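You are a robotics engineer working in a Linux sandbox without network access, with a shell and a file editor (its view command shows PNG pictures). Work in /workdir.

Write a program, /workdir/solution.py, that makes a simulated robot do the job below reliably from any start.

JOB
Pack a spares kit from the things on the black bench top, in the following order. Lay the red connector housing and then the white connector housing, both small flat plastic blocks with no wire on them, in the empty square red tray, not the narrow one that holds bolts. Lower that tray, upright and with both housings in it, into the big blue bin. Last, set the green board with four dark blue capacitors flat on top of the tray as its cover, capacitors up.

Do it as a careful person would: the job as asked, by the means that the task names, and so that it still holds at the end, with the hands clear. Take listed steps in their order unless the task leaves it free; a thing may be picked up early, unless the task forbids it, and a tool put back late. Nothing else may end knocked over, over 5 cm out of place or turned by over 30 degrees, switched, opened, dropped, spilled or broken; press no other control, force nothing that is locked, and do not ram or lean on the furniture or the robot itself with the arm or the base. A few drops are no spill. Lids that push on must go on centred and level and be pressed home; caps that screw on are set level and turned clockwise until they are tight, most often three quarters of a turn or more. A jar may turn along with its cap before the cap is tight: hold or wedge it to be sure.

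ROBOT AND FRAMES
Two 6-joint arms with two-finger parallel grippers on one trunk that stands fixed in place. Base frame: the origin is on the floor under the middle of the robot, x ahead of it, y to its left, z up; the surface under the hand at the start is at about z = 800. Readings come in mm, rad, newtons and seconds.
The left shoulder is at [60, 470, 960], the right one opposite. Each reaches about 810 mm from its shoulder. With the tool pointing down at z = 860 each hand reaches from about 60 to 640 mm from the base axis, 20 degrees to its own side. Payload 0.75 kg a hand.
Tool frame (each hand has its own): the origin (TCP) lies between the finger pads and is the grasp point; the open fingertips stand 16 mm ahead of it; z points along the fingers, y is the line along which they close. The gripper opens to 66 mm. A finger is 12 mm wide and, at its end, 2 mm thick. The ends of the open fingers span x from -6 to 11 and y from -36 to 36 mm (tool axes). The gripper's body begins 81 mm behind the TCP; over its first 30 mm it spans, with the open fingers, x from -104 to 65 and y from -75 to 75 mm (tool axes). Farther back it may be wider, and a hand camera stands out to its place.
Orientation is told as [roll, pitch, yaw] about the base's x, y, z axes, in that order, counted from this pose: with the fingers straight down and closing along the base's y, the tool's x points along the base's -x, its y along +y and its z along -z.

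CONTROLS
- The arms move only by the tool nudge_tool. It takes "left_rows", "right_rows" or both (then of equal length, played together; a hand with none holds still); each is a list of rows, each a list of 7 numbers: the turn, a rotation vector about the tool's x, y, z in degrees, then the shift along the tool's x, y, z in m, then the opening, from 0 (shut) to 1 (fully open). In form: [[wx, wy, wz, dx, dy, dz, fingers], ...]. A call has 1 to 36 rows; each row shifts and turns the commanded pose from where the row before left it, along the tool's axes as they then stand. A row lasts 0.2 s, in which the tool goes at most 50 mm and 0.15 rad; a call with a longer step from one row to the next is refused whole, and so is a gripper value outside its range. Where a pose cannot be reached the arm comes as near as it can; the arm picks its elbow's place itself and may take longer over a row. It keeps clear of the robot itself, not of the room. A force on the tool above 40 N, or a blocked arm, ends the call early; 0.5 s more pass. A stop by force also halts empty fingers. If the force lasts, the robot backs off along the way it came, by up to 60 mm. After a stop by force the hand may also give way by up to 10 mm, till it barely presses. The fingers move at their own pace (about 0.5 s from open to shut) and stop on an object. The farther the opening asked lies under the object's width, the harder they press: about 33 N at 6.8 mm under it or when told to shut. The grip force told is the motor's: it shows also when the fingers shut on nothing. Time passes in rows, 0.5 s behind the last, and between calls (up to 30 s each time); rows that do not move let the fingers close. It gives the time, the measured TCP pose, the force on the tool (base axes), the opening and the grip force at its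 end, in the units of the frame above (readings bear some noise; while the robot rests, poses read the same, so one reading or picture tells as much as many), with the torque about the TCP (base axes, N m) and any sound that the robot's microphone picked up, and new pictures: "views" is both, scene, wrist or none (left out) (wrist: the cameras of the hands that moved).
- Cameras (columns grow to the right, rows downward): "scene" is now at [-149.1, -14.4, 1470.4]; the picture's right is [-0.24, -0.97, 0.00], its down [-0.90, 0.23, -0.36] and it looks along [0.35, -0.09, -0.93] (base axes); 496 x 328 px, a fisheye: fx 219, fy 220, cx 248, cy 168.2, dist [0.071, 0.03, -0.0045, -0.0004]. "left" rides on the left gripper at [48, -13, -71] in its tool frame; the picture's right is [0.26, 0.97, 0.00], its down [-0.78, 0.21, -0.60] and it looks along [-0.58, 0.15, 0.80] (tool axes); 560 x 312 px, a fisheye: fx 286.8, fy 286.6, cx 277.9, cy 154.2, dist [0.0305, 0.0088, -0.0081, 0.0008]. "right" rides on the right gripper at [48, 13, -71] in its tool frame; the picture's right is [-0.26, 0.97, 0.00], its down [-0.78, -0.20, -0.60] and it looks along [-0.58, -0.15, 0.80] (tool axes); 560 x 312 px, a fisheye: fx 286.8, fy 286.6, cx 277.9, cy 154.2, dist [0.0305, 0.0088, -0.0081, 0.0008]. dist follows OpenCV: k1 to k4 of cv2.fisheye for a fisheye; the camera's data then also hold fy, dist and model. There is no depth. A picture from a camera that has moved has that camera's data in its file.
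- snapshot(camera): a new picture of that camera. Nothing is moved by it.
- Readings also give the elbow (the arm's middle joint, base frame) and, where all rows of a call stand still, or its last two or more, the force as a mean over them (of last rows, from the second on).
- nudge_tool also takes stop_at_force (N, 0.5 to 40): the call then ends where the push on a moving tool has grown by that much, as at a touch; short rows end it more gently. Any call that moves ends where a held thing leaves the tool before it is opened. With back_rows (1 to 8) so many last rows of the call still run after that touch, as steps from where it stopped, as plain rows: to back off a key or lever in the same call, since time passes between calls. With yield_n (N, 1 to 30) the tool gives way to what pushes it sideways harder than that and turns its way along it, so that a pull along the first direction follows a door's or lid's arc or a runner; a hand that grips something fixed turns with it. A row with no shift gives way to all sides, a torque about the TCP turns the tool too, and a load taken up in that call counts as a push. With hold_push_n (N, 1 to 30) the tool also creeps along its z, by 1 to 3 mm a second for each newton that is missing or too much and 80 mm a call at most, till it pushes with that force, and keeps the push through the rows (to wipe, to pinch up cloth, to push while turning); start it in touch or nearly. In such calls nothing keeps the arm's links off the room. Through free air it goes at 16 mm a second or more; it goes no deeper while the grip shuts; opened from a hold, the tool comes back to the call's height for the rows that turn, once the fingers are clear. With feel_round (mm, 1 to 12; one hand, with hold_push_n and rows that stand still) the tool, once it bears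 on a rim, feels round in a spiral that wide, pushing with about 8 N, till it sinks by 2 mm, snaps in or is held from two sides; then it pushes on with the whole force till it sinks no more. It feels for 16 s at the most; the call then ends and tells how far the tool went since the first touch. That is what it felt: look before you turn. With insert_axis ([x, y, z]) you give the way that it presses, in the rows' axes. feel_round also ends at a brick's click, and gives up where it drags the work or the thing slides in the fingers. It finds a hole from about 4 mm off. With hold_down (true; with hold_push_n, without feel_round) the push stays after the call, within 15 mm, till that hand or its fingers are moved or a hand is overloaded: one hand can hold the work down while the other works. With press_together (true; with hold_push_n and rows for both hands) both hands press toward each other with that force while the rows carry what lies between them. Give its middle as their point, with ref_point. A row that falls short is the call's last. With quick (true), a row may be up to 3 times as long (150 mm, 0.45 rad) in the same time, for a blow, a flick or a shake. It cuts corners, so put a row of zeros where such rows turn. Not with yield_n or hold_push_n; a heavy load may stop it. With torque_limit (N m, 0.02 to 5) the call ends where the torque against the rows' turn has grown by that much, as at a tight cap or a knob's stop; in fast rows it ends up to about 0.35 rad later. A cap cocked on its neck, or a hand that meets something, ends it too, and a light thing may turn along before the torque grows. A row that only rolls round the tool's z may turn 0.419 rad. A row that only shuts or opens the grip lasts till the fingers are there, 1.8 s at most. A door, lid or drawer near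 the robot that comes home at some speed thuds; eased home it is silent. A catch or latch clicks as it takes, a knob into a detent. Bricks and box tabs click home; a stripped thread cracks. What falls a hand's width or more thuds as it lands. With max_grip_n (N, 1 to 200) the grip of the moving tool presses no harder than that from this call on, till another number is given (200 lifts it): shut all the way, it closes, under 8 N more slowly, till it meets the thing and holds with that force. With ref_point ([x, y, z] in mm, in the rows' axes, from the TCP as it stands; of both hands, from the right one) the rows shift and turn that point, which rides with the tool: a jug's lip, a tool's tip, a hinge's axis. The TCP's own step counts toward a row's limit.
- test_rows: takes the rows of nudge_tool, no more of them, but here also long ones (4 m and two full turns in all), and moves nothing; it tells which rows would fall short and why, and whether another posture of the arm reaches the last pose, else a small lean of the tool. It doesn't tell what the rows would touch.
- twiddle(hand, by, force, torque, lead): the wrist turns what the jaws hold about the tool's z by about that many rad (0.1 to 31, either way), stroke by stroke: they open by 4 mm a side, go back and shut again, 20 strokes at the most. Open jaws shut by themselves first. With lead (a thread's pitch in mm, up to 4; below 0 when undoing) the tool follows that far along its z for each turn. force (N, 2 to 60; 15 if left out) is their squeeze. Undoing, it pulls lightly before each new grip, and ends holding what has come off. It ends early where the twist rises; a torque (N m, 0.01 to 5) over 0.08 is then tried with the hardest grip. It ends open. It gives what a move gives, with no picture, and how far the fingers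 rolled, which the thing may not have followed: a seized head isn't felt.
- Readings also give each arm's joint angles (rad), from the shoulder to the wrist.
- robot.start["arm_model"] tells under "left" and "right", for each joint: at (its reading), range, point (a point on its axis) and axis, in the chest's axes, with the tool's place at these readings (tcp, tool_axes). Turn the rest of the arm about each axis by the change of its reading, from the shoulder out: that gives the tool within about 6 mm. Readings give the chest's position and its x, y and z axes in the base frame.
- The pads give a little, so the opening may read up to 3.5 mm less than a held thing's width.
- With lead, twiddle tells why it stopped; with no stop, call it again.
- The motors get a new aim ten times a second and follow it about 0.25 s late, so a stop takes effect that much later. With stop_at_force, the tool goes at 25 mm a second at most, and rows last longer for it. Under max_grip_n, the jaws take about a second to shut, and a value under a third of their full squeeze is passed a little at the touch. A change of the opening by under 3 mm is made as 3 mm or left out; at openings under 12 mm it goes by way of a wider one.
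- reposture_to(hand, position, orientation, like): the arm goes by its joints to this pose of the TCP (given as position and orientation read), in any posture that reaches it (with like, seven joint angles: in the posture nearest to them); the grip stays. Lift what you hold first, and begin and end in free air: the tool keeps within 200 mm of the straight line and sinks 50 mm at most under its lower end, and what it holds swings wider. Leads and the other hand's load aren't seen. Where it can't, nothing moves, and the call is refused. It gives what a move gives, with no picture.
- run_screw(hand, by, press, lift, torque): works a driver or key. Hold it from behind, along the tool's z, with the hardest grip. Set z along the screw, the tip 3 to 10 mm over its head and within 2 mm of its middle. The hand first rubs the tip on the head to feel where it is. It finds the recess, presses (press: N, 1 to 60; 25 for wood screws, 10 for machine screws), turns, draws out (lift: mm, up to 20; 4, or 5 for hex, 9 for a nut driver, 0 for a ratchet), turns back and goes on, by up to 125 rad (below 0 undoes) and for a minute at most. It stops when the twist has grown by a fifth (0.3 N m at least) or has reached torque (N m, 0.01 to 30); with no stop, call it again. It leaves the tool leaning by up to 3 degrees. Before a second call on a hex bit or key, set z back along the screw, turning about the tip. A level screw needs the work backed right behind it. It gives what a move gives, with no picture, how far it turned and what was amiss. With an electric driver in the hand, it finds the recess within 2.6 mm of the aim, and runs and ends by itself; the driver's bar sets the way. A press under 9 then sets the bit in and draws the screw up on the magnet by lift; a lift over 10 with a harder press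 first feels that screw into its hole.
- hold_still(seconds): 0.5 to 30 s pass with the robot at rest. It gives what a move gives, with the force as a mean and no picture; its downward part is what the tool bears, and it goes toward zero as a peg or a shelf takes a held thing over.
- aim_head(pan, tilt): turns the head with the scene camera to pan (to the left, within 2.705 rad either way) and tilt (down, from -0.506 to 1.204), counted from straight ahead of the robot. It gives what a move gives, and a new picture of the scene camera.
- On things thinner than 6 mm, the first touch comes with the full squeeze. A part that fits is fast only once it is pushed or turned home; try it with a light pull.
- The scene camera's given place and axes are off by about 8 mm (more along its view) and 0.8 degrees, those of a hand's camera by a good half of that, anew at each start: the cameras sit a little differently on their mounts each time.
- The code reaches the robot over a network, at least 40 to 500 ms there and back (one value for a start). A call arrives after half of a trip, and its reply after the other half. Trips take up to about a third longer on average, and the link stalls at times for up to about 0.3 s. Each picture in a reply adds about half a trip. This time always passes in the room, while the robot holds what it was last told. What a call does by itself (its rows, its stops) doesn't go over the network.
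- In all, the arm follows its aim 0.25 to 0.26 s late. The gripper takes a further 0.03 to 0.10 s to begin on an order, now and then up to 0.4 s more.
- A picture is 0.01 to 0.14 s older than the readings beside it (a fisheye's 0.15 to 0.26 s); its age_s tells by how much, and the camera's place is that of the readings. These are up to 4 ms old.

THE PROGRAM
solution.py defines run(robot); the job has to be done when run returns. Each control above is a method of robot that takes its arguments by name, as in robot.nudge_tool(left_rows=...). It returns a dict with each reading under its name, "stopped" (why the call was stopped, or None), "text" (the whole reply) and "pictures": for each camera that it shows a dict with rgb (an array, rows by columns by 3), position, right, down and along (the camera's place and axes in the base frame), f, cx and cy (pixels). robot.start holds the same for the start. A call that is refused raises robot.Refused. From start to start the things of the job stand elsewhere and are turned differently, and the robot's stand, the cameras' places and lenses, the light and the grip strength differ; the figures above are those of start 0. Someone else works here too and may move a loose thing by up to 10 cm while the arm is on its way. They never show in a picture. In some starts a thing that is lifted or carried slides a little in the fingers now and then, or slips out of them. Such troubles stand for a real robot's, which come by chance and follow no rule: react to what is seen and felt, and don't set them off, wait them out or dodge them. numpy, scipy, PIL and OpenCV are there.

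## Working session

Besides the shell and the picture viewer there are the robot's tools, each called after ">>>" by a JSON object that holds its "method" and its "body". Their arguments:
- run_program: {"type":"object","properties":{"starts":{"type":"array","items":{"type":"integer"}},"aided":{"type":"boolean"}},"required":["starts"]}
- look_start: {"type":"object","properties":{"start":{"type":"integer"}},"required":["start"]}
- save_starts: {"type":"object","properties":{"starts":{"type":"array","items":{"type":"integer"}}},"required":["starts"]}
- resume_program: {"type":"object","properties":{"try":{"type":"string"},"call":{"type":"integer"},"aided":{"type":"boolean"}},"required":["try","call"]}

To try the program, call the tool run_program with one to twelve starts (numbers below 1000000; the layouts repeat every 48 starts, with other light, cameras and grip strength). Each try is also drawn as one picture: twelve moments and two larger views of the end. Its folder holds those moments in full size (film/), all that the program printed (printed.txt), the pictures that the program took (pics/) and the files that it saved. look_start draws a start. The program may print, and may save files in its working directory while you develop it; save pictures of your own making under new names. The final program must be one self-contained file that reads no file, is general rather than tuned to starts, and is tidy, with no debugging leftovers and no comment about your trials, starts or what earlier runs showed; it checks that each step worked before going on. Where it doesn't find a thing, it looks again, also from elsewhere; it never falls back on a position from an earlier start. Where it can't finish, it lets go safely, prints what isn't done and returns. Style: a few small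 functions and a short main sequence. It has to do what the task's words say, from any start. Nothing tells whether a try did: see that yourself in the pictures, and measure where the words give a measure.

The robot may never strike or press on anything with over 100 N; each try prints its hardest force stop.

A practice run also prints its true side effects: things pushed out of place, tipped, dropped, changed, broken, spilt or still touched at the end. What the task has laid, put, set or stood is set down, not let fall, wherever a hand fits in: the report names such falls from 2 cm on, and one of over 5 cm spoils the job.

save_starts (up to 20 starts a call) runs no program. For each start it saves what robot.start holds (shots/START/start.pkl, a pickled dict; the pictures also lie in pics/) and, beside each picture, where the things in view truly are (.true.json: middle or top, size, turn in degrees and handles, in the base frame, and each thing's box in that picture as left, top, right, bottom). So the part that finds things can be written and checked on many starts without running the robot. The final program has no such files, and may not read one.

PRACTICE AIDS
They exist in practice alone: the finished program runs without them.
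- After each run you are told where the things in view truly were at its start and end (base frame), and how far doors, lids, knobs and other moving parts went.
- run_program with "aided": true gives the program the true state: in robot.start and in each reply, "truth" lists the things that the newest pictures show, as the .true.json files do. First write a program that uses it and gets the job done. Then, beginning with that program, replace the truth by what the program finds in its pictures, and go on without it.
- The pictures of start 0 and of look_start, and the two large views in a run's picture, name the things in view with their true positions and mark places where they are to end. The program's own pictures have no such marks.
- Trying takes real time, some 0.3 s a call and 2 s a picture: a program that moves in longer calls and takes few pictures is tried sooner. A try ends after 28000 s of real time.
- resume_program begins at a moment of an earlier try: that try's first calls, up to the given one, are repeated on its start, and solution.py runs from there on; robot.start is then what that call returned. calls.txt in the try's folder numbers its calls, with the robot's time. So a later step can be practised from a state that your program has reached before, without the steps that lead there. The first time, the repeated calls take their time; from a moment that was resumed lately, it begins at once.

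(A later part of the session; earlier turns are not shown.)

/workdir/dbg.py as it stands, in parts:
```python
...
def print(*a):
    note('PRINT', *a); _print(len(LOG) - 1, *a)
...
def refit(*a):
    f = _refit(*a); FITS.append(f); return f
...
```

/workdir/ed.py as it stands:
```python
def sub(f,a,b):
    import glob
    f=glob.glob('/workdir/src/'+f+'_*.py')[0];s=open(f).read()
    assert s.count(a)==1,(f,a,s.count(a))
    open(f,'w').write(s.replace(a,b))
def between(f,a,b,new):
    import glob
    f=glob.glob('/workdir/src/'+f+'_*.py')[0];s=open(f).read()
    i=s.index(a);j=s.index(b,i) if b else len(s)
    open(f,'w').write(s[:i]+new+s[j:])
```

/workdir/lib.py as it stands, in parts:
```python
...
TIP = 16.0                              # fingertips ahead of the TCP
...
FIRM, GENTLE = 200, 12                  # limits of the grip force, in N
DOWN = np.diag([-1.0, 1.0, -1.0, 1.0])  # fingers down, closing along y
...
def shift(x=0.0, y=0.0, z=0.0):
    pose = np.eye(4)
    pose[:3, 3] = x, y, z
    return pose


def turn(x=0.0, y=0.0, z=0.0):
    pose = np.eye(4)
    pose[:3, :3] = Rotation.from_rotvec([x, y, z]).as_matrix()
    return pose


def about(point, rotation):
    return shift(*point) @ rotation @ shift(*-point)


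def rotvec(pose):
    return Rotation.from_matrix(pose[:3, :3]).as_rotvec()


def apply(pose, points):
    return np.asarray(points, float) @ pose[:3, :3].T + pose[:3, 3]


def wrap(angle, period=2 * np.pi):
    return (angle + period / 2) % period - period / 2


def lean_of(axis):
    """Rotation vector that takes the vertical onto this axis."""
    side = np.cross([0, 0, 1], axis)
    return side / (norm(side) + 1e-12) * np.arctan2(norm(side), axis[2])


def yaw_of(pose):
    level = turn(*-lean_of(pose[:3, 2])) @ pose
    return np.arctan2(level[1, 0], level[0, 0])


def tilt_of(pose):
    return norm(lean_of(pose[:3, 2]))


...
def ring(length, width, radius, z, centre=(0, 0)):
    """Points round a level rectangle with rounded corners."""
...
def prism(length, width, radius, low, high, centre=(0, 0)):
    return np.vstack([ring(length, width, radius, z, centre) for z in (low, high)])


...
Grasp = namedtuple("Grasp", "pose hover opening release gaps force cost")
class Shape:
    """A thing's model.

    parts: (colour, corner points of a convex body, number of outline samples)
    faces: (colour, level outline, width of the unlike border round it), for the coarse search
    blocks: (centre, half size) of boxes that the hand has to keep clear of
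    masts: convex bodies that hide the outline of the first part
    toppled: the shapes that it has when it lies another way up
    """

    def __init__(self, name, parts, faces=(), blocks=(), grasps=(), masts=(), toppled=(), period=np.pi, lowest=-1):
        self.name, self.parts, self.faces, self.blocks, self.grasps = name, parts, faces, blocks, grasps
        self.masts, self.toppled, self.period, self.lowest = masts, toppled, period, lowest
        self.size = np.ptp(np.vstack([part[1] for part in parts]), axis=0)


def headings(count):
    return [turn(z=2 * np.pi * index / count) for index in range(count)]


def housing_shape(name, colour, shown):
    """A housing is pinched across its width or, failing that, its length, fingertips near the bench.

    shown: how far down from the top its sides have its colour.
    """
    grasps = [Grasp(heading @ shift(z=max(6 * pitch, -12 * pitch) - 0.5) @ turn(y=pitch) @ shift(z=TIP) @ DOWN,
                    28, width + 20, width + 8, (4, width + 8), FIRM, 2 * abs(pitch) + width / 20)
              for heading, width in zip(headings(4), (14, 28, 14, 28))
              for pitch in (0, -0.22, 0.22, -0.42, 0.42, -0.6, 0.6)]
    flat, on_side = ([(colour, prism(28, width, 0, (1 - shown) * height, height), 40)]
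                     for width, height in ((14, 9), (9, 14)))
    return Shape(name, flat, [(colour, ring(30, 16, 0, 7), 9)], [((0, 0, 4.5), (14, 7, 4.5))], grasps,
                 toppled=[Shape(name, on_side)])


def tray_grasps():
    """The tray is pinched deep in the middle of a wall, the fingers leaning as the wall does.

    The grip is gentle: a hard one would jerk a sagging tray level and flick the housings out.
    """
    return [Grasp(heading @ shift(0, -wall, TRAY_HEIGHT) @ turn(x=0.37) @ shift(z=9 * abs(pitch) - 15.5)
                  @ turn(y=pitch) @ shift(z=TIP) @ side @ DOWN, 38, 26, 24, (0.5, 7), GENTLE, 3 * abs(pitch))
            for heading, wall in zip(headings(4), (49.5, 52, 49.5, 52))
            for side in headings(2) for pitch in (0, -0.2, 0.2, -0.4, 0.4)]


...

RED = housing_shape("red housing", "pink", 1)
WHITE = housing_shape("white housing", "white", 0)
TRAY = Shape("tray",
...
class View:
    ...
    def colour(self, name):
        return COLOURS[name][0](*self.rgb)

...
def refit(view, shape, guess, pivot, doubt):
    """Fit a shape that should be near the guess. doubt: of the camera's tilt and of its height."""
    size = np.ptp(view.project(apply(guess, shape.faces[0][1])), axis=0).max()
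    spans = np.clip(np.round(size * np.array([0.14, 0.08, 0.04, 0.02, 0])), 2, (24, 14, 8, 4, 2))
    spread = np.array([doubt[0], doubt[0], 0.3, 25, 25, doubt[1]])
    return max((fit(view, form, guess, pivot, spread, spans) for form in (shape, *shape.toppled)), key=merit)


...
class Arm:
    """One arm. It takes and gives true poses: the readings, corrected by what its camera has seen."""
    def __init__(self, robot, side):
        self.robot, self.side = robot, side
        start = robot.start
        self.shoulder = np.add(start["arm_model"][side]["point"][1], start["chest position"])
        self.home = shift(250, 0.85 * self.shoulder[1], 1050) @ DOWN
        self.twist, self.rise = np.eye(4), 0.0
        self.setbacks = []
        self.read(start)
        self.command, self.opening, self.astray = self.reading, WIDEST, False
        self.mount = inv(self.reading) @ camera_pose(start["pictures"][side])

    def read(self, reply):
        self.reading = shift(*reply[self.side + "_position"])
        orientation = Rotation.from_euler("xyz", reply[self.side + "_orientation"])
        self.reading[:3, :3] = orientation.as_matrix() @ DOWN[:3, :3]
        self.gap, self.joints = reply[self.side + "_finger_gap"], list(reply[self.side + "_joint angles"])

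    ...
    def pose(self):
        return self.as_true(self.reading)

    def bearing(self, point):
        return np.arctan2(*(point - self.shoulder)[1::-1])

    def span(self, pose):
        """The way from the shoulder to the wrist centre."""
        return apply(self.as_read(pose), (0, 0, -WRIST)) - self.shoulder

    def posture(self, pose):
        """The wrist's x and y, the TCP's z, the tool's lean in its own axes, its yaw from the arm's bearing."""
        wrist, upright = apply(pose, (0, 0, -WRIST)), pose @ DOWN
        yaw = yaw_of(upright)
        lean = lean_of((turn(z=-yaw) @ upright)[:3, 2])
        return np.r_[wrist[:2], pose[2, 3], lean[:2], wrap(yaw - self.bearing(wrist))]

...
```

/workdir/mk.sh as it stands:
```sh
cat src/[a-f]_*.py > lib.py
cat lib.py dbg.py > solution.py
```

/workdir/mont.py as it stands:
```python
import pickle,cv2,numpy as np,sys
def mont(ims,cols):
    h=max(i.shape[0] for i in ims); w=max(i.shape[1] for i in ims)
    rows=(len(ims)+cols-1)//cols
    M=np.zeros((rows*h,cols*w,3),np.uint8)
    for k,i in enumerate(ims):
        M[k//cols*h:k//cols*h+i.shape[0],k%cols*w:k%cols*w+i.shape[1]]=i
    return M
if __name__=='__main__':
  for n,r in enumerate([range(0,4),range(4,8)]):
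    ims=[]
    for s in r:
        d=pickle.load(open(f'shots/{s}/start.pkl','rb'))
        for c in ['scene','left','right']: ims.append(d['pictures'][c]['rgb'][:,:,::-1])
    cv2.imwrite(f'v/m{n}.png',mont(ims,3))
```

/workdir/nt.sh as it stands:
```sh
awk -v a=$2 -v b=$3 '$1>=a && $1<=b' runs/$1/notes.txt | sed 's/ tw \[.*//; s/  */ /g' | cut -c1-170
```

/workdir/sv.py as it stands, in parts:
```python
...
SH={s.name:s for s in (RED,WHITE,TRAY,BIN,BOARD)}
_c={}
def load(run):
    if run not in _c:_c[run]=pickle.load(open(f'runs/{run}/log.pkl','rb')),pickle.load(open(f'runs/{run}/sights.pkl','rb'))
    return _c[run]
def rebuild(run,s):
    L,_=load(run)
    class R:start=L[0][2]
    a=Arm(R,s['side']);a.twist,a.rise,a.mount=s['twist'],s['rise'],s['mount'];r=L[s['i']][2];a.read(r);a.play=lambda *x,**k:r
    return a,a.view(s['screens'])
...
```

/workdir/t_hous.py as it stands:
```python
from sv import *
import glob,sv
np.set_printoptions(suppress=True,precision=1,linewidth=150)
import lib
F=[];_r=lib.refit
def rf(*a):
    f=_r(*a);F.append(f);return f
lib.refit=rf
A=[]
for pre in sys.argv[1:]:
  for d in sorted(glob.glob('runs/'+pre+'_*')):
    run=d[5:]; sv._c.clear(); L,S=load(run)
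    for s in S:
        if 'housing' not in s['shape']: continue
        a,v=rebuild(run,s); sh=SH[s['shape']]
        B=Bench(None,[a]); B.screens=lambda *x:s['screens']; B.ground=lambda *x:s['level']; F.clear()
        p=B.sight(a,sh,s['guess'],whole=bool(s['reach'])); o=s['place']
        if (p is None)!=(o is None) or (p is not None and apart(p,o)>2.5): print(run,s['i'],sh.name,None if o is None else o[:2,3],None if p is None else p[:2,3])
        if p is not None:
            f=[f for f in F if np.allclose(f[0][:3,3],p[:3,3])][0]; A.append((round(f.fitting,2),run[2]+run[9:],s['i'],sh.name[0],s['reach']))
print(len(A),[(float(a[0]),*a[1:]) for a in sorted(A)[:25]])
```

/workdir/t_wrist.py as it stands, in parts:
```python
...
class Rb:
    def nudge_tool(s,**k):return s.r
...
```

View /workdir/v/a.png

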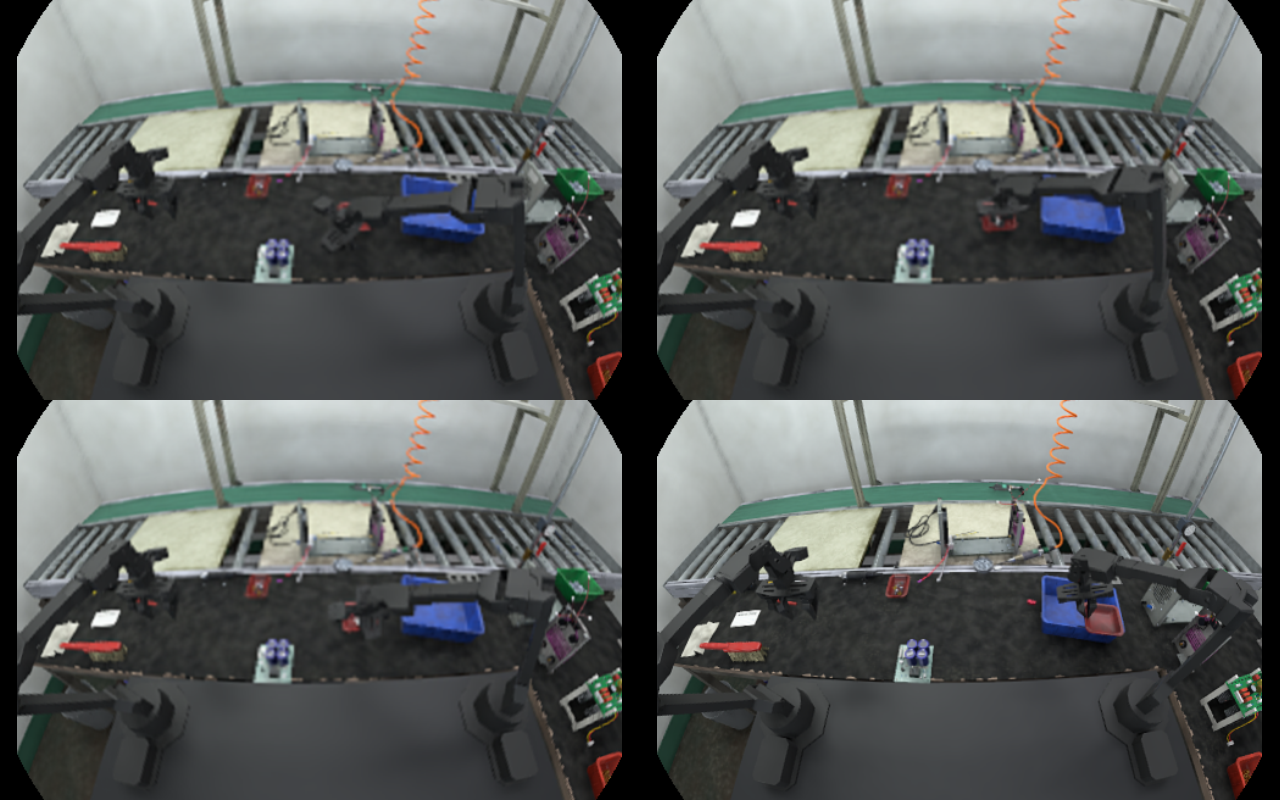

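```bash
cd /workdir && cat > mkex.py <<'E'
import pickle,sys
L=pickle.load(open('runs/017_start29/log.pkl','rb'))
R=[L[i][1]['right_rows'] for i in (97,98)]
open('solution.py','w').write('''
R=%r
def show(r):
    print(r['t'],r['right_position'][2],r['right_finger_gap'],r['right_gripper_force'],r['stopped'] and 'STOP','thud' in r['text'],[(t['centre'],t['tilt']) for t in r['truth'] if t['name'] in('red connector tray','connector housing') and 'centre' in t])
def run(robot):
    show(robot.nudge_tool(right_rows=[[0]*7]*2,views='wrist',max_grip_n=%s))
    for rows in %s:
        show(robot.nudge_tool(right_rows=rows,views='wrist'))
'''%(R,sys.argv[1],{'one':'R+[[[0]*7]*3]','each':'R[:1]+[[r] for r in R[1][:14]]'}[sys.argv[2]]))
E
python3 mkex.py 12 each
```

```text
(no output)
```

>>> {"method": "resume_program", "body": {"try": "017_start29", "call": 95, "aided": true}}

```text
start 29: the program ran to its end; ended at 155 s after 16 calls; force stops 0; side effects: housing tray is still touched; picture: runs/019_start29/film.png
truly, at the start (base frame, mm): connector housing middle [376.0, 68.0, 804.0], turned 73.0 degrees; red connector tray top [420.0, -116.0, 803.0], turned 7.0 degrees; connector housing middle [312.0, -48.0, 804.0], turned -134.0 degrees; red connector tray middle [420.0, -116.0, 811.0], turned 7.0 degrees; blue rework bin middle [420.0, -396.0, 840.0], turned -12.0 degrees; capacitor board middle [256.0, 148.0, 825.0], turned 178.0 degrees; brass nut middle [540.0, 230.0, 807.0], turned -80.0 degrees; hex bolt middle [560.0, 225.0, 808.0], turned -74.0 degrees; hex bolt middle [545.0, 245.0, 808.0], turned -109.0 degrees; spade terminal middle [608.0, 162.0, 803.0], turned 134.0 degrees; red bolt tray middle [569.0, 238.0, 811.0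], turned -91.0 degrees
truly, at the end (base frame, mm): connector housing middle [381.0, -374.0, 922.0], turned 1.0 degrees; red connector tray top [363.0, -367.0, 916.0], turned -73.0 degrees; connector housing middle [359.0, -349.0, 921.0], turned 108.0 degrees; red connector tray middle [363.0, -367.0, 924.0], turned -73.0 degrees; blue rework bin middle [420.0, -396.0, 840.0], turned -12.0 degrees; capacitor board middle [256.0, 148.0, 825.0], turned 178.0 degrees; bare chassis breaker toggle middle [435.0, -701.0, 838.0], turned to -25.0 degrees (shut -25.0, open 25.0); air screwdriver middle [740.0, -281.0, 819.0], turned 23.0 degrees; hex bolt middle [545.0, 245.0, 808.0], turned -109.0 degrees; bare chassis fan rotor middle [434.0, -726.0, 923.0], turned to -0.0 degrees (shut 0.0, open 360.0); brass nut middle [569.0, 253.0, 807.0], turned 172.0 degrees; screw dish middle [687.0, -86.0, 810.0], turned -90.0 degrees; red bolt tray middle [569.0, 238.0, 811.0], turned -91.0 degrees; driver direction switch middle [772.0, -327.0, 843.0], turned to 0.0 degrees (shut 0.0, open 90.0); hand brush middle [260.0, 820.0, 839.0], turned -86.0 degrees; hex bolt middle [580.0, 246.0, 808.0], turned 155.0 degrees
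truly, parts that move: driver bit slides from 0 (shut) to 3 (open) mm: 0 at the start, 0 to 0 on the way, 0 at the end; right pallet stop turns from 0 (shut) to 175 (open) degrees: -0 at the start, -0 to -0 on the way, -0 at the end; current knob turns from -135 (shut) to 135 (open) degrees: 0 at the start, 0 to 0 on the way, 0 at the end; driver direction switch turns from 0 (shut) to 90 (open) degrees: 0 at the start, 0 to 0 on the way, 0 at the end; coupler sleeve slides from 0 (shut) to 4 (open) mm: -0 at the start, -0 to -0 on the way, -0 at the end; bare chassis breaker toggle turns from -25 (shut) to 25 (open) degrees: -25 at the start, -25 to -25 on the way, -25 at the end; bare chassis fan rotor turns from 0 (shut) to 360 (open) degrees: -0 at the start, -0 to -0 on the way, -0 at the end
141.7 820.9 2.4 14.0 None False [([428.0, -100.0, 810.0], 1), ([401.0, -117.0, 809.0], 1), ([419.0, -116.0, 812.0], 1)]
143.7 925.0 2.4 14.3 None False [([430.0, -100.0, 907.0], 2), ([402.0, -117.0, 908.0], 2), ([420.0, -116.0, 910.0], 2)]
144.5 927.4 2.4 14.1 None False [([430.0, -100.0, 909.0], 2), ([402.0, -117.0, 910.0], 2), ([421.0, -116.0, 912.0], 2)]
145.3 928.8 2.4 13.7 None False [([432.0, -104.0, 911.0], 2), ([404.0, -120.0, 911.0], 2), ([422.0, -120.0, 914.0], 2)]
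146.1 929.5 2.4 14.4 None False [([435.0, -114.0, 912.0], 1), ([405.0, -129.0, 913.0], 1), ([424.0, -130.0, 915.0], 1)]
146.9 929.8 2.4 13.3 None False [([436.0, -128.0, 912.0], 1), ([406.0, -141.0, 913.0], 1), ([425.0, -143.0, 915.0], 1)]
147.7 931.0 2.4 13.7 None False [([439.0, -147.0, 913.0], 2), ([408.0, -158.0, 914.0], 2), ([426.0, -161.0, 916.0], 2)]
148.4 931.3 2.4 14.0 None False [([441.0, -169.0, 914.0], 2), ([408.0, -176.0, 915.0], 2), ([426.0, -182.0, 917.0], 2)]
149.2 931.9 2.4 13.8 None False [([440.0, -195.0, 915.0], 1), ([407.0, -198.0, 915.0], 1), ([424.0, -206.0, 917.0], 1)]
150.0 932.9 2.4 14.0 None False [([439.0, -223.0, 916.0], 1), ([406.0, -222.0, 916.0], 1), ([422.0, -232.0, 919.0], 1)]
150.8 933.1 2.4 13.6 None False [([434.0, -251.0, 917.0], 1), ([401.0, -246.0, 917.0], 1), ([416.0, -257.0, 919.0], 1)]
151.6 934.7 2.4 13.7 None False [([428.0, -279.0, 918.0], 2), ([397.0, -270.0, 918.0], 2), ([410.0, -283.0, 921.0], 2)]
152.4 935.5 2.4 13.8 None False [([418.0, -306.0, 919.0], 1), ([389.0, -293.0, 919.0], 1), ([399.0, -308.0, 922.0], 1)]
153.2 936.4 2.4 14.3 None False [([407.0, -331.0, 921.0], 2), ([380.0, -313.0, 920.0], 2), ([389.0, -330.0, 923.0], 2)]
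154.1 937.1 2.4 13.8 None False [([395.0, -354.0, 921.0], 1), ([370.0, -333.0, 921.0], 1), ([376.0, -350.0, 924.0], 1)]
154.9 937.4 2.4 14.1 None False [([381.0, -373.0, 922.0], 1), ([359.0, -349.0, 921.0], 1), ([364.0, -367.0, 924.0], 1)]
```

```bash
cd /workdir && cat > mkex.py <<'E'
import pickle,sys
L=pickle.load(open('runs/017_start29/log.pkl','rb'))
R=[L[i][1]['right_rows'] for i in (97,98)]
open('solution.py','w').write('''
R=%r
H=[[v/2 for v in r] for r in R[1] for _ in (0,1)]
def show(r):
    print(r['t'],r['right_position'][2],r['right_finger_gap'],r['right_gripper_force'],r['stopped'] and r['stopped'][:18],'thud' in r['text'],[(t['centre'],t['tilt']) for t in r['truth'] if t['name'] in('red connector tray','connector housing') and 'centre' in t])
def run(robot):
    show(robot.nudge_tool(right_rows=[[0]*7]*2,views='wrist',max_grip_n=%s))
    for rows in %s:
        show(robot.nudge_tool(right_rows=rows,views='wrist'))
'''%(R,sys.argv[1],{'one':'R+[[[0]*7]*3]','half':'[R[0],H[:36],H[36:]]','each':'R[:1]+[[r] for r in R[1][:14]]'}[sys.argv[2]]))
E
python3 mkex.py 12 half
```

```text
(no output)
```

>>> {"method": "resume_program", "body": {"try": "017_start29", "call": 95, "aided": true}}

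```text
start 29: the program ran to its end; ended at 153 s after 4 calls; force stops 0; side effects: housing tray is still touched; picture: runs/020_start29/film.png
truly, at the start (base frame, mm): connector housing middle [376.0, 68.0, 804.0], turned 73.0 degrees; red connector tray top [420.0, -116.0, 803.0], turned 7.0 degrees; connector housing middle [312.0, -48.0, 804.0], turned -134.0 degrees; red connector tray middle [420.0, -116.0, 811.0], turned 7.0 degrees; blue rework bin middle [420.0, -396.0, 840.0], turned -12.0 degrees; capacitor board middle [256.0, 148.0, 825.0], turned 178.0 degrees; brass nut middle [540.0, 230.0, 807.0], turned -80.0 degrees; hex bolt middle [560.0, 225.0, 808.0], turned -74.0 degrees; hex bolt middle [545.0, 245.0, 808.0], turned -109.0 degrees; spade terminal middle [608.0, 162.0, 803.0], turned 134.0 degrees; red bolt tray middle [569.0, 238.0, 811.0], turned -91.0 degrees
truly, at the end (base frame, mm): connector housing middle [320.0, -426.0, 915.0], turned -28.0 degrees; red connector tray top [307.0, -412.0, 910.0], turned -102.0 degrees; connector housing middle [312.0, -394.0, 915.0], turned 79.0 degrees; red connector tray middle [307.0, -412.0, 918.0], turned -102.0 degrees; blue rework bin middle [420.0, -396.0, 840.0], turned -12.0 degrees; capacitor board middle [256.0, 148.0, 825.0], turned 178.0 degrees; first spare panel lamp wire connector middle [260.0, -688.0, 1009.0], turned -117.0 degrees; first spare panel lamp twisted wires middle [257.0, -722.0, 1002.0]; bare chassis breaker toggle middle [435.0, -701.0, 838.0], turned to -25.0 degrees (shut -25.0, open 25.0); bare chassis fan rotor middle [434.0, -726.0, 923.0], turned to -0.0 degrees (shut 0.0, open 360.0); first spare panel arc force wire connector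 middle [278.0, -735.0, 1054.0], turned -136.0 degrees; first spare panel arc force twisted wires middle [265.0, -749.0, 1018.0]; hex bolt middle [545.0, 245.0, 808.0], turned -109.0 degrees; first spare panel current twisted wires middle [231.0, -766.0, 1015.0]; brass nut middle [569.0, 253.0, 807.0], turned 172.0 degrees; front panel middle [230.0, -762.0, 905.0], turned -90.0 degrees
truly, parts that move: driver bit slides from 0 (shut) to 3 (open) mm: 0 at the start, 0 to 0 on the way, 0 at the end; bare chassis breaker toggle turns from -25 (shut) to 25 (open) degrees: -25 at the start, -25 to -25 on the way, -25 at the end; bare chassis fan rotor turns from 0 (shut) to 360 (open) degrees: -0 at the start, -0 to -0 on the way, -0 at the end
141.7 820.9 2.4 14.0 None False [([428.0, -100.0, 810.0], 1), ([401.0, -117.0, 809.0], 1), ([419.0, -116.0, 812.0], 1)]
143.7 924.9 2.4 14.3 None False [([429.0, -100.0, 911.0], 2), ([401.0, -117.0, 912.0], 2), ([419.0, -116.0, 914.0], 2)]
151.5 939.0 2.4 14.1 None False [([332.0, -418.0, 915.0], 1), ([321.0, -387.0, 915.0], 1), ([318.0, -405.0, 917.0], 1)]
153.3 939.3 2.4 14.2 None False [([320.0, -426.0, 915.0], 1), ([312.0, -394.0, 915.0], 1), ([307.0, -412.0, 918.0], 1)]
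```

```bash
cd /workdir && cat > mkex.py <<'E'
import pickle,sys
L=pickle.load(open('runs/017_start29/log.pkl','rb'))
R=[L[i][1]['right_rows'] for i in (97,98)]
open('solution.py','w').write('''
import numpy as np
from scipy.spatial.transform import Rotation as Ro
R=%r
def T(r):
    m=np.eye(4); m[:3,:3]=Ro.from_rotvec(np.radians(r[:3])).as_matrix(); m[:3,3]=r[3:6]; return m
def row(m): return [*np.degrees(Ro.from_matrix(m[:3,:3]).as_rotvec()).tolist(),*m[:3,3].tolist(),0]
F=R[1]; B=[row(np.linalg.inv(T(r))) for r in F[::-1]]
def half(rows):
    o=[]
    for r in rows:
        a=T([v/2 for v in r]); o+=[row(a),row(np.linalg.inv(a)@T(r))]
    return [o[:36],o[36:]]
def show(r):
    t=[t for t in r['truth'] if t['name']=='red connector tray' and 'centre' in t]
    o=[]
    if t:
        M=Ro.from_euler('xyz',r['right_orientation']).as_matrix()
        o=(M.T@(np.array(t[0]['centre'])-r['right_position'])).round(),t[0]['tilt']
    print(r['t'],r['right_finger_gap'],r['stopped'] and r['stopped'][:18],'thud' in r['text'],o)
    return r['stopped']
def run(robot):
    robot.nudge_tool(right_rows=[[0]*7]*2,max_grip_n=%s)
    for rows in %s:
        r=robot.nudge_tool(right_rows=rows)
        if r['stopped']: show(r); break
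        if 'thud' in r['text']: print('thud')
        if len(rows)<36: show(robot.nudge_tool(right_rows=[[0]*7],views='wrist'))
'''%(R,sys.argv[1],sys.argv[2]))
E
python3 mkex.py 12 "[R[0]]+half(F)+half(B)+[F,B]*4"
```

```text
(no output)
```

>>> {"method": "resume_program", "body": {"try": "017_start29", "call": 95, "aided": true}}

```text
start 29: the program ran to its end; ended at 144 s after 2 calls; force stops 0; side effects: none; picture: runs/021_start29/film.png
truly, at the start (base frame, mm): connector housing middle [376.0, 68.0, 804.0], turned 73.0 degrees; red connector tray top [420.0, -116.0, 803.0], turned 7.0 degrees; connector housing middle [312.0, -48.0, 804.0], turned -134.0 degrees; red connector tray middle [420.0, -116.0, 811.0], turned 7.0 degrees; blue rework bin middle [420.0, -396.0, 840.0], turned -12.0 degrees; capacitor board middle [256.0, 148.0, 825.0], turned 178.0 degrees; brass nut middle [540.0, 230.0, 807.0], turned -80.0 degrees; hex bolt middle [560.0, 225.0, 808.0], turned -74.0 degrees; hex bolt middle [545.0, 245.0, 808.0], turned -109.0 degrees; spade terminal middle [608.0, 162.0, 803.0], turned 134.0 degrees; red bolt tray middle [569.0, 238.0, 811.0], turned -91.0 degrees
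truly, at the end (base frame, mm): connector housing middle [466.0, -81.0, 808.0], turned -152.0 degrees; red connector tray top [461.0, -111.0, 803.0], turned 7.0 degrees; connector housing middle [469.0, -106.0, 808.0], turned -157.0 degrees; red connector tray middle [461.0, -111.0, 811.0], turned 7.0 degrees; blue rework bin middle [420.0, -396.0, 840.0], turned -12.0 degrees; capacitor board middle [256.0, 148.0, 825.0], turned 178.0 degrees; screw dish middle [687.0, -86.0, 810.0], turned -90.0 degrees; driver bit middle [694.0, -164.0, 818.0], slid to 0.0 (shut 0.0, open 3.0); sleeved lead middle [697.0, 69.0, 814.0]; red lead middle [689.0, 96.0, 817.0]; hex bolt middle [545.0, 245.0, 808.0], turned -109.0 degrees; air screwdriver middle [740.0, -281.0, 819.0], turned 23.0 degrees; red bolt tray middle [569.0, 238.0, 811.0], turned -91.0 degrees; brass nut middle [569.0, 253.0, 807.0], turned 172.0 degrees; hex bolt middle [595.0, 235.0, 808.0], turned 149.0 degrees; hand brush middle [260.0, 820.0, 839.0], turned -86.0 degrees
truly, parts that move: driver bit slides from 0 (shut) to 3 (open) mm: 0 at the start, 0 to 0 on the way, 0 at the end
144.4 0.0 stopped in row 7 ( False (array([   4.,  -47., -141.]), 0)
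```

```bash
cd /workdir && cat > e1.py <<'E'
from ed import *
between('b','def housing_shape','def tray_grasps','''def housing_shape(name, colour):
    """A housing is pinched across its width or, failing that, its length, fingertips near the bench.

    It may lie flat or on its side, and its sides may be lit like its top or be in the shade.
    """
    grasps = [Grasp(heading @ shift(z=max(6 * pitch, -12 * pitch) - 0.5) @ turn(y=pitch) @ shift(z=TIP) @ DOWN,
                    28, width + 20, width + 8, (4, width + 8), FIRM, 2 * abs(pitch) + width / 20)
              for heading, width in zip(headings(4), (14, 28, 14, 28))
              for pitch in (0, -0.22, 0.22, -0.42, 0.42, -0.6, 0.6)]
    usual, *others = ([(colour, prism(28, width, 0, low, height), 40)]
                      for width, height in ((14, 9), (9, 14)) for low in (0, height))
    return Shape(name, usual, [(colour, ring(30, 16, 0, 7), 9)], [((0, 0, 4.5), (14, 7, 4.5))], grasps,
                 forms=[Shape(name, parts) for parts in others])


''')
sub('b','toppled: the shapes that it has when it lies another way up','forms: the other shapes in which it may show')
sub('b','masts=(), toppled=(),','masts=(), forms=(),')
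sub('b','self.masts, self.toppled, self.period, self.lowest = masts, toppled,','self.masts, self.forms, self.period, self.lowest = masts, forms,')
sub('b','"pink", 1)','"pink")')
sub('b','"white", 0)','"white")')
sub('c','shape.toppled','shape.forms')
E
PYTHONPATH=. python3 e1.py && sh mk.sh && time python3 t_hous.py 017 016 014
```

```text
017_start26 31 white housing None [345.4  16.6]
017_start26 35 white housing None [345.1  16.3]
017_start26 44 white housing None [345.4  16.5]
017_start26 62 white housing None [345.1  16.1]
017_start26 92 red housing [452.5  77.2] [450.1  79. ]
017_start27 192 white housing None [338.7 -99.7]
017_start27 315 white housing None [ 340.  -101.6]
017_start27 469 red housing [535.8 -15.2] [526.1  -4.7]
017_start27 473 white housing None [ 346.  -101.9]
017_start27 477 white housing None [ 346.1 -101.3]
017_start27 486 white housing None [ 346.7 -100.6]
017_start27 502 white housing None [350.3 -95.1]
017_start29 148 red housing None [602.8 169.6]
017_start30 63 white housing None [271.9   8.7]
017_start31 32 white housing None [321.7 -70.6]
017_start31 36 white housing None [321.  -71.6]
017_start31 74 red housing [416.6   6.8] [415.2   4.6]
017_start31 123 red housing [ 481.3 -272.4] [ 477.6 -273.7]
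016_start10 83 red housing [444.3  22.3] [442.1  23.7]
016_start11 152 white housing [325.   98.4] None
016_start11 189 white housing [658.8 184.2] None
016_start11 191 white housing [663.  306.6] None
016_start11 193 white housing [682.8 344.6] [660.6 305.7]
016_start16 154 red housing [ 437.2 -409. ] [ 434.  -409.2]
016_start21 32 white housing [390.9 -92.2] [393.9 -90.3]
016_start21 62 white housing [391.5 -92.4] [393.9 -90.3]
016_start23 155 red housing [ 467.6 -226.9] [ 464.5 -228.3]
014_start10 123 red housing [444.3  21.5] [441.8  23.5]
014_start10 167 red housing [443.7  21.8] [441.2  23.8]
014_start10 191 red housing [444.3  21.7] [442.2  23.1]
014_start10 211 red housing [444.  22.] [441.8  23.6]
014_start10 251 red housing [443.4  21.6] [441.3  23.1]
014_start10 315 red housing [444.4  21.6] [442.1  23.4]
014_start10 359 red housing [443.9  22.4] [441.8  23.9]
014_start11 37 white housing [329.9 198.6] [244.7  90. ]
014_start11 39 white housing [333.5 204.9] None
014_start11 64 red housing [464.2 102.8] [461.2 105.1]
014_start11 66 white housing [334.3 206.7] None
014_start11 72 white housing [334.5 205.9] None
014_start11 74 white housing [333.9 206.3] None
014_start11 80 white housing [333.7 206.5] None
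014_start11 82 white housing [333.8 206.4] None
014_start11 86 red housing [463.5 103.2] [461.1 105. ]
014_start11 88 white housing [334.2 206.5] None
014_start11 90 white housing [334.3 206.4] None
014_start11 96 white housing [334.1 205.2] None
014_start11 98 white housing [333.8 205.6] None
014_start11 104 white housing [333.9 206.5] None
014_start11 106 white housing [333.  206.7] None
014_start11 110 red housing [463.4 103.7] [460.9 105.4]
014_start11 112 white housing [333.2 207.1] None
014_start11 114 white housing [333.2 207. ] None
014_start11 120 white housing [333.6 206.7] None
014_start11 122 white housing [334.  206.4] None
014_start11 128 white housing [334.9 206. ] None
014_start11 130 white housing [334.1 206.6] None
014_start11 134 red housing [464.  104.2] [461.4 106.2]
014_start11 136 white housing [247.4  97.6] None
014_start11 238 red housing [ 456.4 -162.5] [ 453.8 -164.2]
014_start11 276 red housing [ 456.8 -163. ] [ 453.9 -164.6]
014_start11 297 red housing [ 456.6 -162.3] [ 453.7 -163.9]
014_start11 330 red housing [ 455.9 -163.1] [ 453.3 -164.6]
014_start14 80 red housing [428.4  80.5] [426.3  82.3]
014_start15 82 red housing [486.6 -76.2] [484.3 -77.3]
014_start15 111 red housing [ 367.3 -358.3] [ 363.6 -359.1]
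014_start15 147 red housing [ 367.5 -357.4] [ 363.9 -358.1]
014_start15 201 red housing [ 368.1 -357.5] [ 364.3 -358.4]
014_start16 314 red housing [411.7  -6.3] [409.6  -9.1]
014_start16 337 red housing [411.5  -7. ] [409.8  -9.4]
014_start17 147 red housing [ 393.7 -352.7] [ 390.3 -353.8]
014_start17 198 red housing [ 394.  -352.5] [ 390.4 -353.7]
014_start17 226 red housing [ 394.  -351.9] [ 390.4 -353. ]
014_start7 57 red housing [502.  -68.4] [498.  -71.1]
014_start8 120 red housing [316.7 -42.2] [314.6 -45.6]
683 [(0.78, '611', 193, 'w', 130), (0.78, '727', 41, 'r', 130), (0.8, '727', 222, 'r', 130), (0.82, '47', 57, 'r', 130), (0.82, '727', 436, 'w', 130), (0.82, '731', 29, 'r', 130), (0.85, '417', 33, 'r', 130), (0.85, '727', 157, 'w', 130), (0.85, '727', 188, 'r', 130), (0.85, '727', 292, 'w', 0), (0.85, '729', 148, 'r', 130), (0.88, '417', 29, 'r', 130), (0.88, '419', 29, 'r', 130), (0.88, '419', 83, 'r', 130), (0.88, '621', 87, 'r', 130), (0.88, '725', 63, 'w', 130), (0.88, '726', 73, 'r', 0), (0.88, '727', 127, 'r', 130), (0.88, '727', 258, 'w', 0), (0.88, '727', 345, 'r', 130), (0.9, '411', 37, 'w', 130), (0.9, '413', 61, 'w', 130), (0.9, '621', 59, 'r', 130), (0.9, '727', 101, 'w', 0), (0.9, '727', 203, 'w', 0)]
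real	5m30.949s
user	5m27.038s
sys	0m1.062s
```

```bash
cd /workdir; for a in "014_start10 122 123" "014_start15 110 111" "014_start17 146 147" "017_start31 122 123" "014_start7 56 57" "017_start27 468 469" "014_start11 63 64"; do sh nt.sh $a | cut -c1-140; done; python3 sv.py 014_start10:123 014_start15:111 017_start31:123 014_start7:57 017_start27:469 017_start29:148 z=5 crop=300 c=3
```

```text
123 sight l red h r130 first 0.93/1.00 best 0.93/1.00 at [444.3 21.5 802.5] yaw -66.3 tilt 0.0 moved 0.7 err [ 2.3 -0.5] 0.7
111 sight r red h r130 first 0.95/1.00 best 0.95/1.00 at [ 367.3 -358.3 804.6] yaw 162.6 tilt 0.1 moved 1.3 err [ 4.3 -3.3] -1.4
147 sight r red h r130 first 0.97/1.00 best 0.97/1.00 at [ 393.7 -352.7 805.4] yaw -139.7 tilt 0.1 moved 0.3 err [ 7.7 -2.7] -1.7
122 sight r tray r130 first 1.00/1.00 best 1.00/1.00 at [ 470.5 -285.6 804. ] yaw -2.4 tilt 0.0 moved 3.9 err [1.5 2.4] 1.6
123 sight r red h r130 first 0.33/1.00 best 0.93/1.00 at [ 481.3 -272.4 804.9] yaw -111.0 tilt 0.1 moved 22.5 err [3.3 2.6] 1.0
 57 sight r red h r130 first 0.50/1.00 best 1.00/1.00 at [502. -68.4 803.7] yaw 33.7 tilt 0.0 moved 8.6 err [2. 0.6] -0.3
468 sight l tray r130 first 0.92/0.91 best 0.92/0.91 at [520.8 4.8 800. ] yaw 0.9 tilt 0.0 moved 22.6 err [ 6.8 -2.2] 0.9
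469 sight l red h r130 first 0.45/1.00 best 0.60/1.00 at [535.8 -15.2 804.7] yaw -142.1 tilt 0.1 moved 11.0 err [11.8 -9.2] -8.1
 64 sight l red h r130 first 0.95/1.00 best 0.95/1.00 at [464.2 102.8 800.9] yaw -65.4 tilt 0.1 moved 6.3 err [ 1.2 -8.2] -0.4
```

View /workdir/v/a.png

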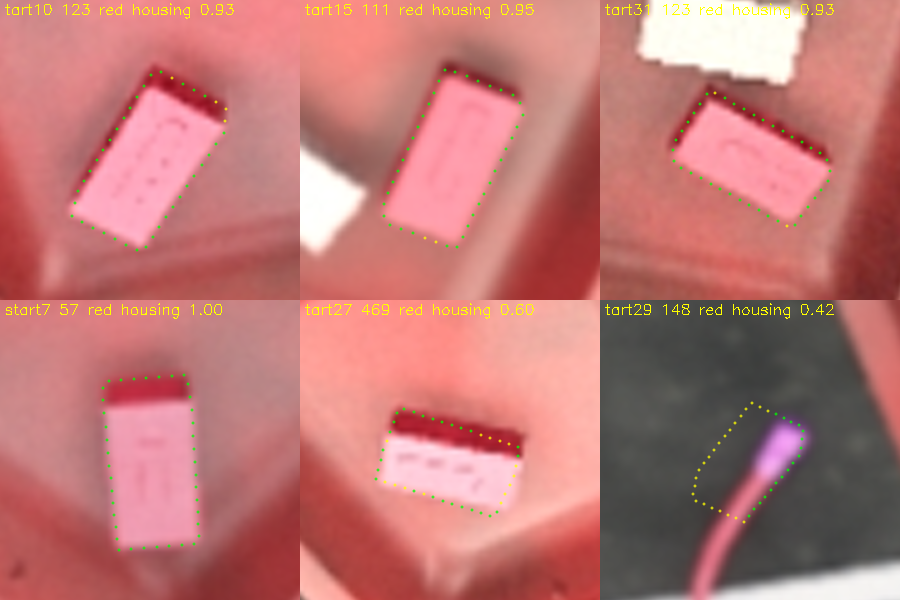

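```bash
cd /workdir && cat > e1.py <<'E'
from ed import *
sub('b','def housing_shape(name, colour):','def housing_shape(name, colour, shown):')
sub('b','It may lie flat or on its side, and its sides may be lit like its top or be in the shade.','It may lie flat or on its side. shown: how far down from the top its sides may have its colour.')
sub('b','''    usual, *others = ([(colour, prism(28, width, 0, low, height), 40)]
                      for width, height in ((14, 9), (9, 14)) for low in (0, height))''','''    usual, *others = ([(colour, prism(28, width, 0, (1 - share) * height, height), 40)]
                      for width, height in ((14, 9), (9, 14)) for share in shown)''')
sub('b','"red housing", "pink")','"red housing", "pink", [1])')
sub('b','"white housing", "white")','"white housing", "white", [0, 1])')
E
PYTHONPATH=. python3 e1.py && sh mk.sh; sh nt.sh 017_start27 20 125 | cut -c1-150 | grep -v "grip \|lower "
```

```text
 20 sight r bin r130 first 1.00/0.61 best 1.00/0.61 at [ 531.1 -373.9 802.1] yaw 107.9 tilt 7.4 moved 35.7 err [ 11.1 -23.9] 4.9
 22 sight r bin r130 first 1.00/0.57 best 1.00/0.57 at [ 523.5 -343. 800. ] yaw 107.7 tilt 0.0 moved 1.1 err [3.5 7. ] 4.7
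 24 sight r bin r130 first 1.00/0.54 best 1.00/0.54 at [ 524.8 -347.9 800. ] yaw 104.0 tilt 0.0 moved 5.1 err [4.8 2.1] 1.0
 26 sight r tray r130 first 1.00/0.94 best 1.00/0.94 at [523.2 18.8 807.6] yaw 1.7 tilt 4.1 moved 11.6 err [ 9.2 11.8] 1.7
 29 sight l red h r130 first 0.65/1.00 best 0.65/1.00 NONE
 33 sight l red h r130 first 0.57/1.00 best 0.68/1.00 NONE
 35 sight l red h r130 first 0.00/0.65 best 0.00/0.65 NONE
 37 sight l red h r130 first 0.00/0.65 best 0.00/0.65 NONE
 41 sight l red h r130 first 0.60/1.00 best 0.78/1.00 at [459.9 140.1 802.6] yaw 152.1 tilt 0.1 moved 10.7 err [-1.1 3.1] 1.1
 44 sight r white r130 first 0.57/1.00 best 0.95/1.00 at [ 334.6 -101.1 801.4] yaw 148.2 tilt 0.1 moved 16.0 err [16.6 13.9] 2.2
 47 sight l red h r130 first 0.95/1.00 best 0.95/1.00 at [460.5 139.4 801.4] yaw 151.0 tilt 0.0 moved 0.9 err [-0.5 2.4] 0.0
 47 PICK left red housing grasp [12] lean 34 open 48 t 97.5
 50 sight l red h r0 first 0.93/1.00 best 0.93/1.00 at [462.9 137.9 805.8] yaw 150.6 tilt 0.2 moved 2.9 err [1.9 0.9] -0.4
 55 carry underside [67, 67] lead [ 2.5 -3.1 28. ] gap 27.1
 56 sight l tray r0 first 1.00/0.54 best 1.00/0.54 at [517.4 11.6 798.6] yaw 0.9 tilt 0.7 moved 9.1 err [3.4 4.6] 0.9
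 57 carry underside [55] lead [ 4.2 -3.9 10.6] gap 27.1
 64 sight l tray r130 first 1.00/0.89 best 1.00/0.89 at [513.4 13.2 800. ] yaw 0.6 tilt 0.0 moved 4.3 err [-0.6 6.2] 0.6
 65 sight l red h r130 first 0.95/1.00 best 0.95/1.00 at [521.9 1.6 804.8] yaw -132.6 tilt 0.1 moved 3.7 err [-2.1 7.6] 1.4
 68 sight r white r130 first 0.93/1.00 best 0.93/1.00 at [ 334.1 -101.8 800.8] yaw 148.2 tilt 0.1 moved 0.9 err [16.1 13.2] 2.2
 68 PICK right white housing grasp [19] lean 34 open 34 t 135.0
 71 sight r white r0 first 0.95/1.00 best 0.95/1.00 at [327.2 -98.1 807. ] yaw 149.0 tilt 0.3 moved 7.8 err [ 9.2 16.9] 3.0
 75 sight r white r0 first 0.72/1.00 best 0.95/1.00 at [328.1 -97.6 806.7] yaw 148.9 tilt 0.3 moved 1.1 err [10.1 17.4] 2.9
 81 carry underside [43, 56] lead [ 3.4 4.9 10.3] gap 13.2
 82 sight r tray r0 first 0.74/0.78 best 0.75/0.74 at [511.1 27.3 801.5] yaw -87.7 tilt 1.2 moved 14.3 err [-2.9 20.3] 2.3
 83 carry underside [47] lead [-0.8 2.9 18.5] gap 13.2
 90 PRINT Trying again: the white housing's place has gone out of reach.
 93 sight l tray r130 first 0.99/0.88 best 1.00/0.89 at [513.6 12.9 800. ] yaw 0.8 tilt 0.0 moved 14.6 err [-0.4 5.9] 0.8
 94 sight l red h r130 first 0.97/1.00 best 0.97/1.00 at [522.2 1.5 804.7] yaw -133.4 tilt 0.1 moved 0.3 err [-1.8 7.5] 0.6
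 95 sight l white r130 first 0.62/1.00 best 1.00/1.00 at [ 321.1 -109.2 800.8] yaw 147.0 tilt 0.1 moved 13.5 err [3.1 5.8] 2.0
 98 sight r white r130 first 0.60/1.00 best 0.97/1.00 at [ 334.2 -100.6 801.4] yaw 146.9 tilt 0.1 moved 15.6 err [16.2 14.4] 1.9
 98 PICK right white housing grasp [19] lean 34 open 34 t 190.6
101 sight r white r0 first 0.90/1.00 best 0.90/1.00 at [329.2 -99.9 805. ] yaw 148.9 tilt 0.2 moved 5.0 err [11.2 15.1] 3.9
105 sight r white r0 first 0.95/1.00 best 0.95/1.00 at [329.2 -98.9 805.4] yaw 148.6 tilt 0.3 moved 1.0 err [11.2 16.1] 3.6
111 carry underside [42, 56] lead [ 3.3 3.7 10. ] gap 13.2
112 sight r tray r0 first 0.76/0.78 best 0.76/0.78 at [511.5 27.4 801.6] yaw -87.9 tilt 1.2 moved 14.7 err [-2.5 20.4] 2.1
113 carry underside [48] lead [-0.7 2.2 18. ] gap 13.2
123 PRINT Trying again: the white housing's place has gone out of reach.
```

```bash
cd /workdir && cat > an13.py <<'E'
from sv import *
import glob,sv
np.set_printoptions(suppress=True,precision=1,linewidth=170)
D=[]
for pre in ('014','016','017'):
  for d in sorted(glob.glob('runs/'+pre+'_*')):
    run=d[5:]; sv._c.clear(); L,S=load(run)
    for s in S:
        if 'housing' in s['shape'] or not s['reach'] or s['place'] is None: continue
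        f=max(s['fits'],key=lambda f:f[1]*(f[2]>.3))
        if f[1]<.93 or f[2]<.5: continue
        class R:start=L[0][2]
        a=Arm(R,s['side']);a.twist,a.rise,a.mount=s['twist'],s['rise'],s['mount'];r=L[s['i']][2];a.read(r)
        tw=turn(*-lean_of(f[0][:3,2]))@a.twist
        TR={'tray': 'red connector tray', 'bin': 'blue rework bin', 'board': 'capacitor board'}
        T=[t for t in r.get('truth',[]) if t['name']==TR[s['shape']] and 'centre' in t]
        if not T or T[0]['tilt']>1: continue
        lev=about(a.pose[:3,3],turn(*-lean_of(f[0][:3,2])))@f[0]
        ye=wrap(np.radians(T[0]['yaw'])-yaw_of(lev),np.pi/2)
        full=turn(z=ye)@tw
        lev=about(a.pose[:3,3],turn(z=ye))@lev
        pe=np.r_[np.array(T[0]['centre'][:2])-lev[:2,3],T[0]['foot_top_z'][0]-lev[2,3]+a.rise]
        D.append(dict(run=run,side=s['side'],i=s['i'],shape=s['shape'],tw=rotvec(full),pe=pe,b=a.bearing(apply(a.reading,(0,0,-200))),reading=a.reading,j=np.array(a.joints),model=L[0][2]['arm_model'][s['side']],span=norm(a.span(a.pose))))
pickle.dump(D,open('D13.pkl','wb'))
import itertools as it
res={k:[] for k in('base','bearing','tool')}
for key,g in it.groupby(sorted(D,key=lambda d:(d['run'],d['side'],d['i'])),key=lambda d:(d['run'],d['side'])):
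    g=list(g)
    for p,q in zip(g,g[1:]):
        if abs(p['b']-q['b'])<.25: continue
        res['base'].append(q['tw']-p['tw'])
        res['bearing'].append(q['tw']-turn(z=q['b']-p['b'])[:3,:3]@p['tw'])
        res['tool'].append(q['tw']-q['reading'][:3,:3]@p['reading'][:3,:3].T@p['tw'])
for k,v in res.items():
    v=np.degrees(v);t=norm(v[:,:2],axis=1); print(k,len(v),'tilt rms %.2f 90%% %.2f max %.2f'%(np.sqrt((t**2).mean()),np.percentile(t,90),t.max()),'yaw rms %.2f'%v[:,2].std())
for d in D:
    if d['run']=='017_start27' and d['side']=='right' and d['i']<120: print(d['i'],d['shape'],np.degrees(d['tw']),d['pe'],round(np.degrees(d['b'])),d['j'])
E
python3 an13.py
```

```text
base 157 tilt rms 1.57 90% 2.26 max 6.96 yaw rms 0.46
bearing 157 tilt rms 0.81 90% 0.87 max 6.98 yaw rms 0.46
tool 157 tilt rms 0.95 90% 1.10 max 7.30 yaw rms 0.58
20 bin [ 7.2  1.7 -4.9] [-3.7  0.6  0.6] 16 [ 0.3  0.1  0.   1.5 -0.   1.6  0. ]
22 bin [ 7.2  1.8 -4.7] [-5.2 -0.  -2.1] 19 [ 0.3  0.1  0.   1.5 -0.1  1.6  0.1]
24 bin [ 7.4  1.8 -4.8] [-5.1 -0.6 -1.6] 19 [ 0.3  0.1  0.   1.5 -0.1  1.6  0. ]
26 tray [ 5.4  5.4 -5.7] [-1.6 -3.9 -0.4] 49 [ 0.8  0.5  0.   1.2 -0.1  1.3 -0. ]
```

```bash
cd /workdir && cat > an14.py <<'E'
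from sv import *
import glob,sv
np.set_printoptions(suppress=True,precision=1,linewidth=170)
G=pickle.load(open('D13.pkl','rb'))
TR={'tray': 'red connector tray', 'bin': 'blue rework bin', 'board': 'capacitor board'}
res={k:[] for k in('base','bearing','tool')};info=[]
for run in sorted({d['run'] for d in G}):
    sv._c.clear(); L,S=load(run)
    for s in S:
        if s['shape'] not in('tray','board') or s['reach'] or s['place'] is None or s['held']: continue
        P=[d for d in G if d['run']==run and d['side']==s['side'] and d['i']<s['i']]
        if not P: continue
        p=P[-1]
        a,v=rebuild(run,s); f=refit(v,SH[s['shape']],s['place'],a.pose[:3,3],(0.06,5))
        if f.fitting<.93 or f.visible<.45: continue
        tw=rotvec(turn(*-lean_of(f.pose[:3,2]))@a.twist); b=a.bearing(apply(a.reading,(0,0,-200)))
        res['base'].append(tw-p['tw']);res['bearing'].append(tw-turn(z=b-p['b'])[:3,:3]@p['tw']);res['tool'].append(tw-a.reading[:3,:3]@p['reading'][:3,:3].T@p['tw'])
        info.append((run,s['i'],s['shape'],round(np.degrees(a.posture(a.pose)[5])),round(np.degrees(tilt_of(a.pose@DOWN)))))
for k,v in res.items():
  for sh in ('tray','board'):
    w=np.degrees(v)[[i[2]==sh for i in info]];t=norm(w[:,:2],axis=1); print(k,sh,len(w),'tilt rms %.2f 50%% %.2f 90%% %.2f max %.2f'%(np.sqrt((t**2).mean()),np.median(t),np.percentile(t,90),t.max()))
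t=norm(np.degrees(res['bearing'])[:,:2],axis=1)
for i in np.argsort(-t)[:8]: print(info[i],*(np.degrees(res[k][i])[:2] for k in res))
E
python3 an14.py
```

```text
base tray 19 tilt rms 1.22 50% 0.82 90% 2.37 max 2.50
base board 55 tilt rms 1.20 50% 0.79 90% 1.98 max 3.14
bearing tray 19 tilt rms 0.82 50% 0.69 90% 1.14 max 1.36
bearing board 55 tilt rms 0.63 50% 0.52 90% 0.93 max 1.45
tool tray 19 tilt rms 1.67 50% 0.93 90% 2.49 max 4.34
tool board 55 tilt rms 3.11 50% 2.31 90% 5.42 max 7.24
('014_start17', 121, 'board', -40, 11) [-0.7  1.3] [-0.7  1.3] [ 0.1 -0.6]
('014_start7', 89, 'tray', 24, 21) [1.  0.2] [ 1.3 -0.2] [ 0.7 -0.6]
('014_start19', 125, 'board', -86, 1) [1.3 0. ] [ 1.2 -0.1] [-1. -2.]
('014_start18', 102, 'tray', 23, 21) [-0.7  1.2] [-1.   0.8] [ 0.  -0.6]
('014_start19', 121, 'board', -85, 0) [1.1 0. ] [ 1.1 -0.1] [-1.2 -1.9]
('014_start11', 212, 'tray', 18, 21) [1.8 1.7] [0.1 1.1] [-0.3  0.4]
('017_start28', 165, 'board', -65, 1) [ 3.1 -0. ] [1.1 0.1] [ 3.7 -0.4]
('017_start31', 130, 'board', 47, 0) [-1.   0.3] [-0.9  0.5] [-0.4 -3.5]
```

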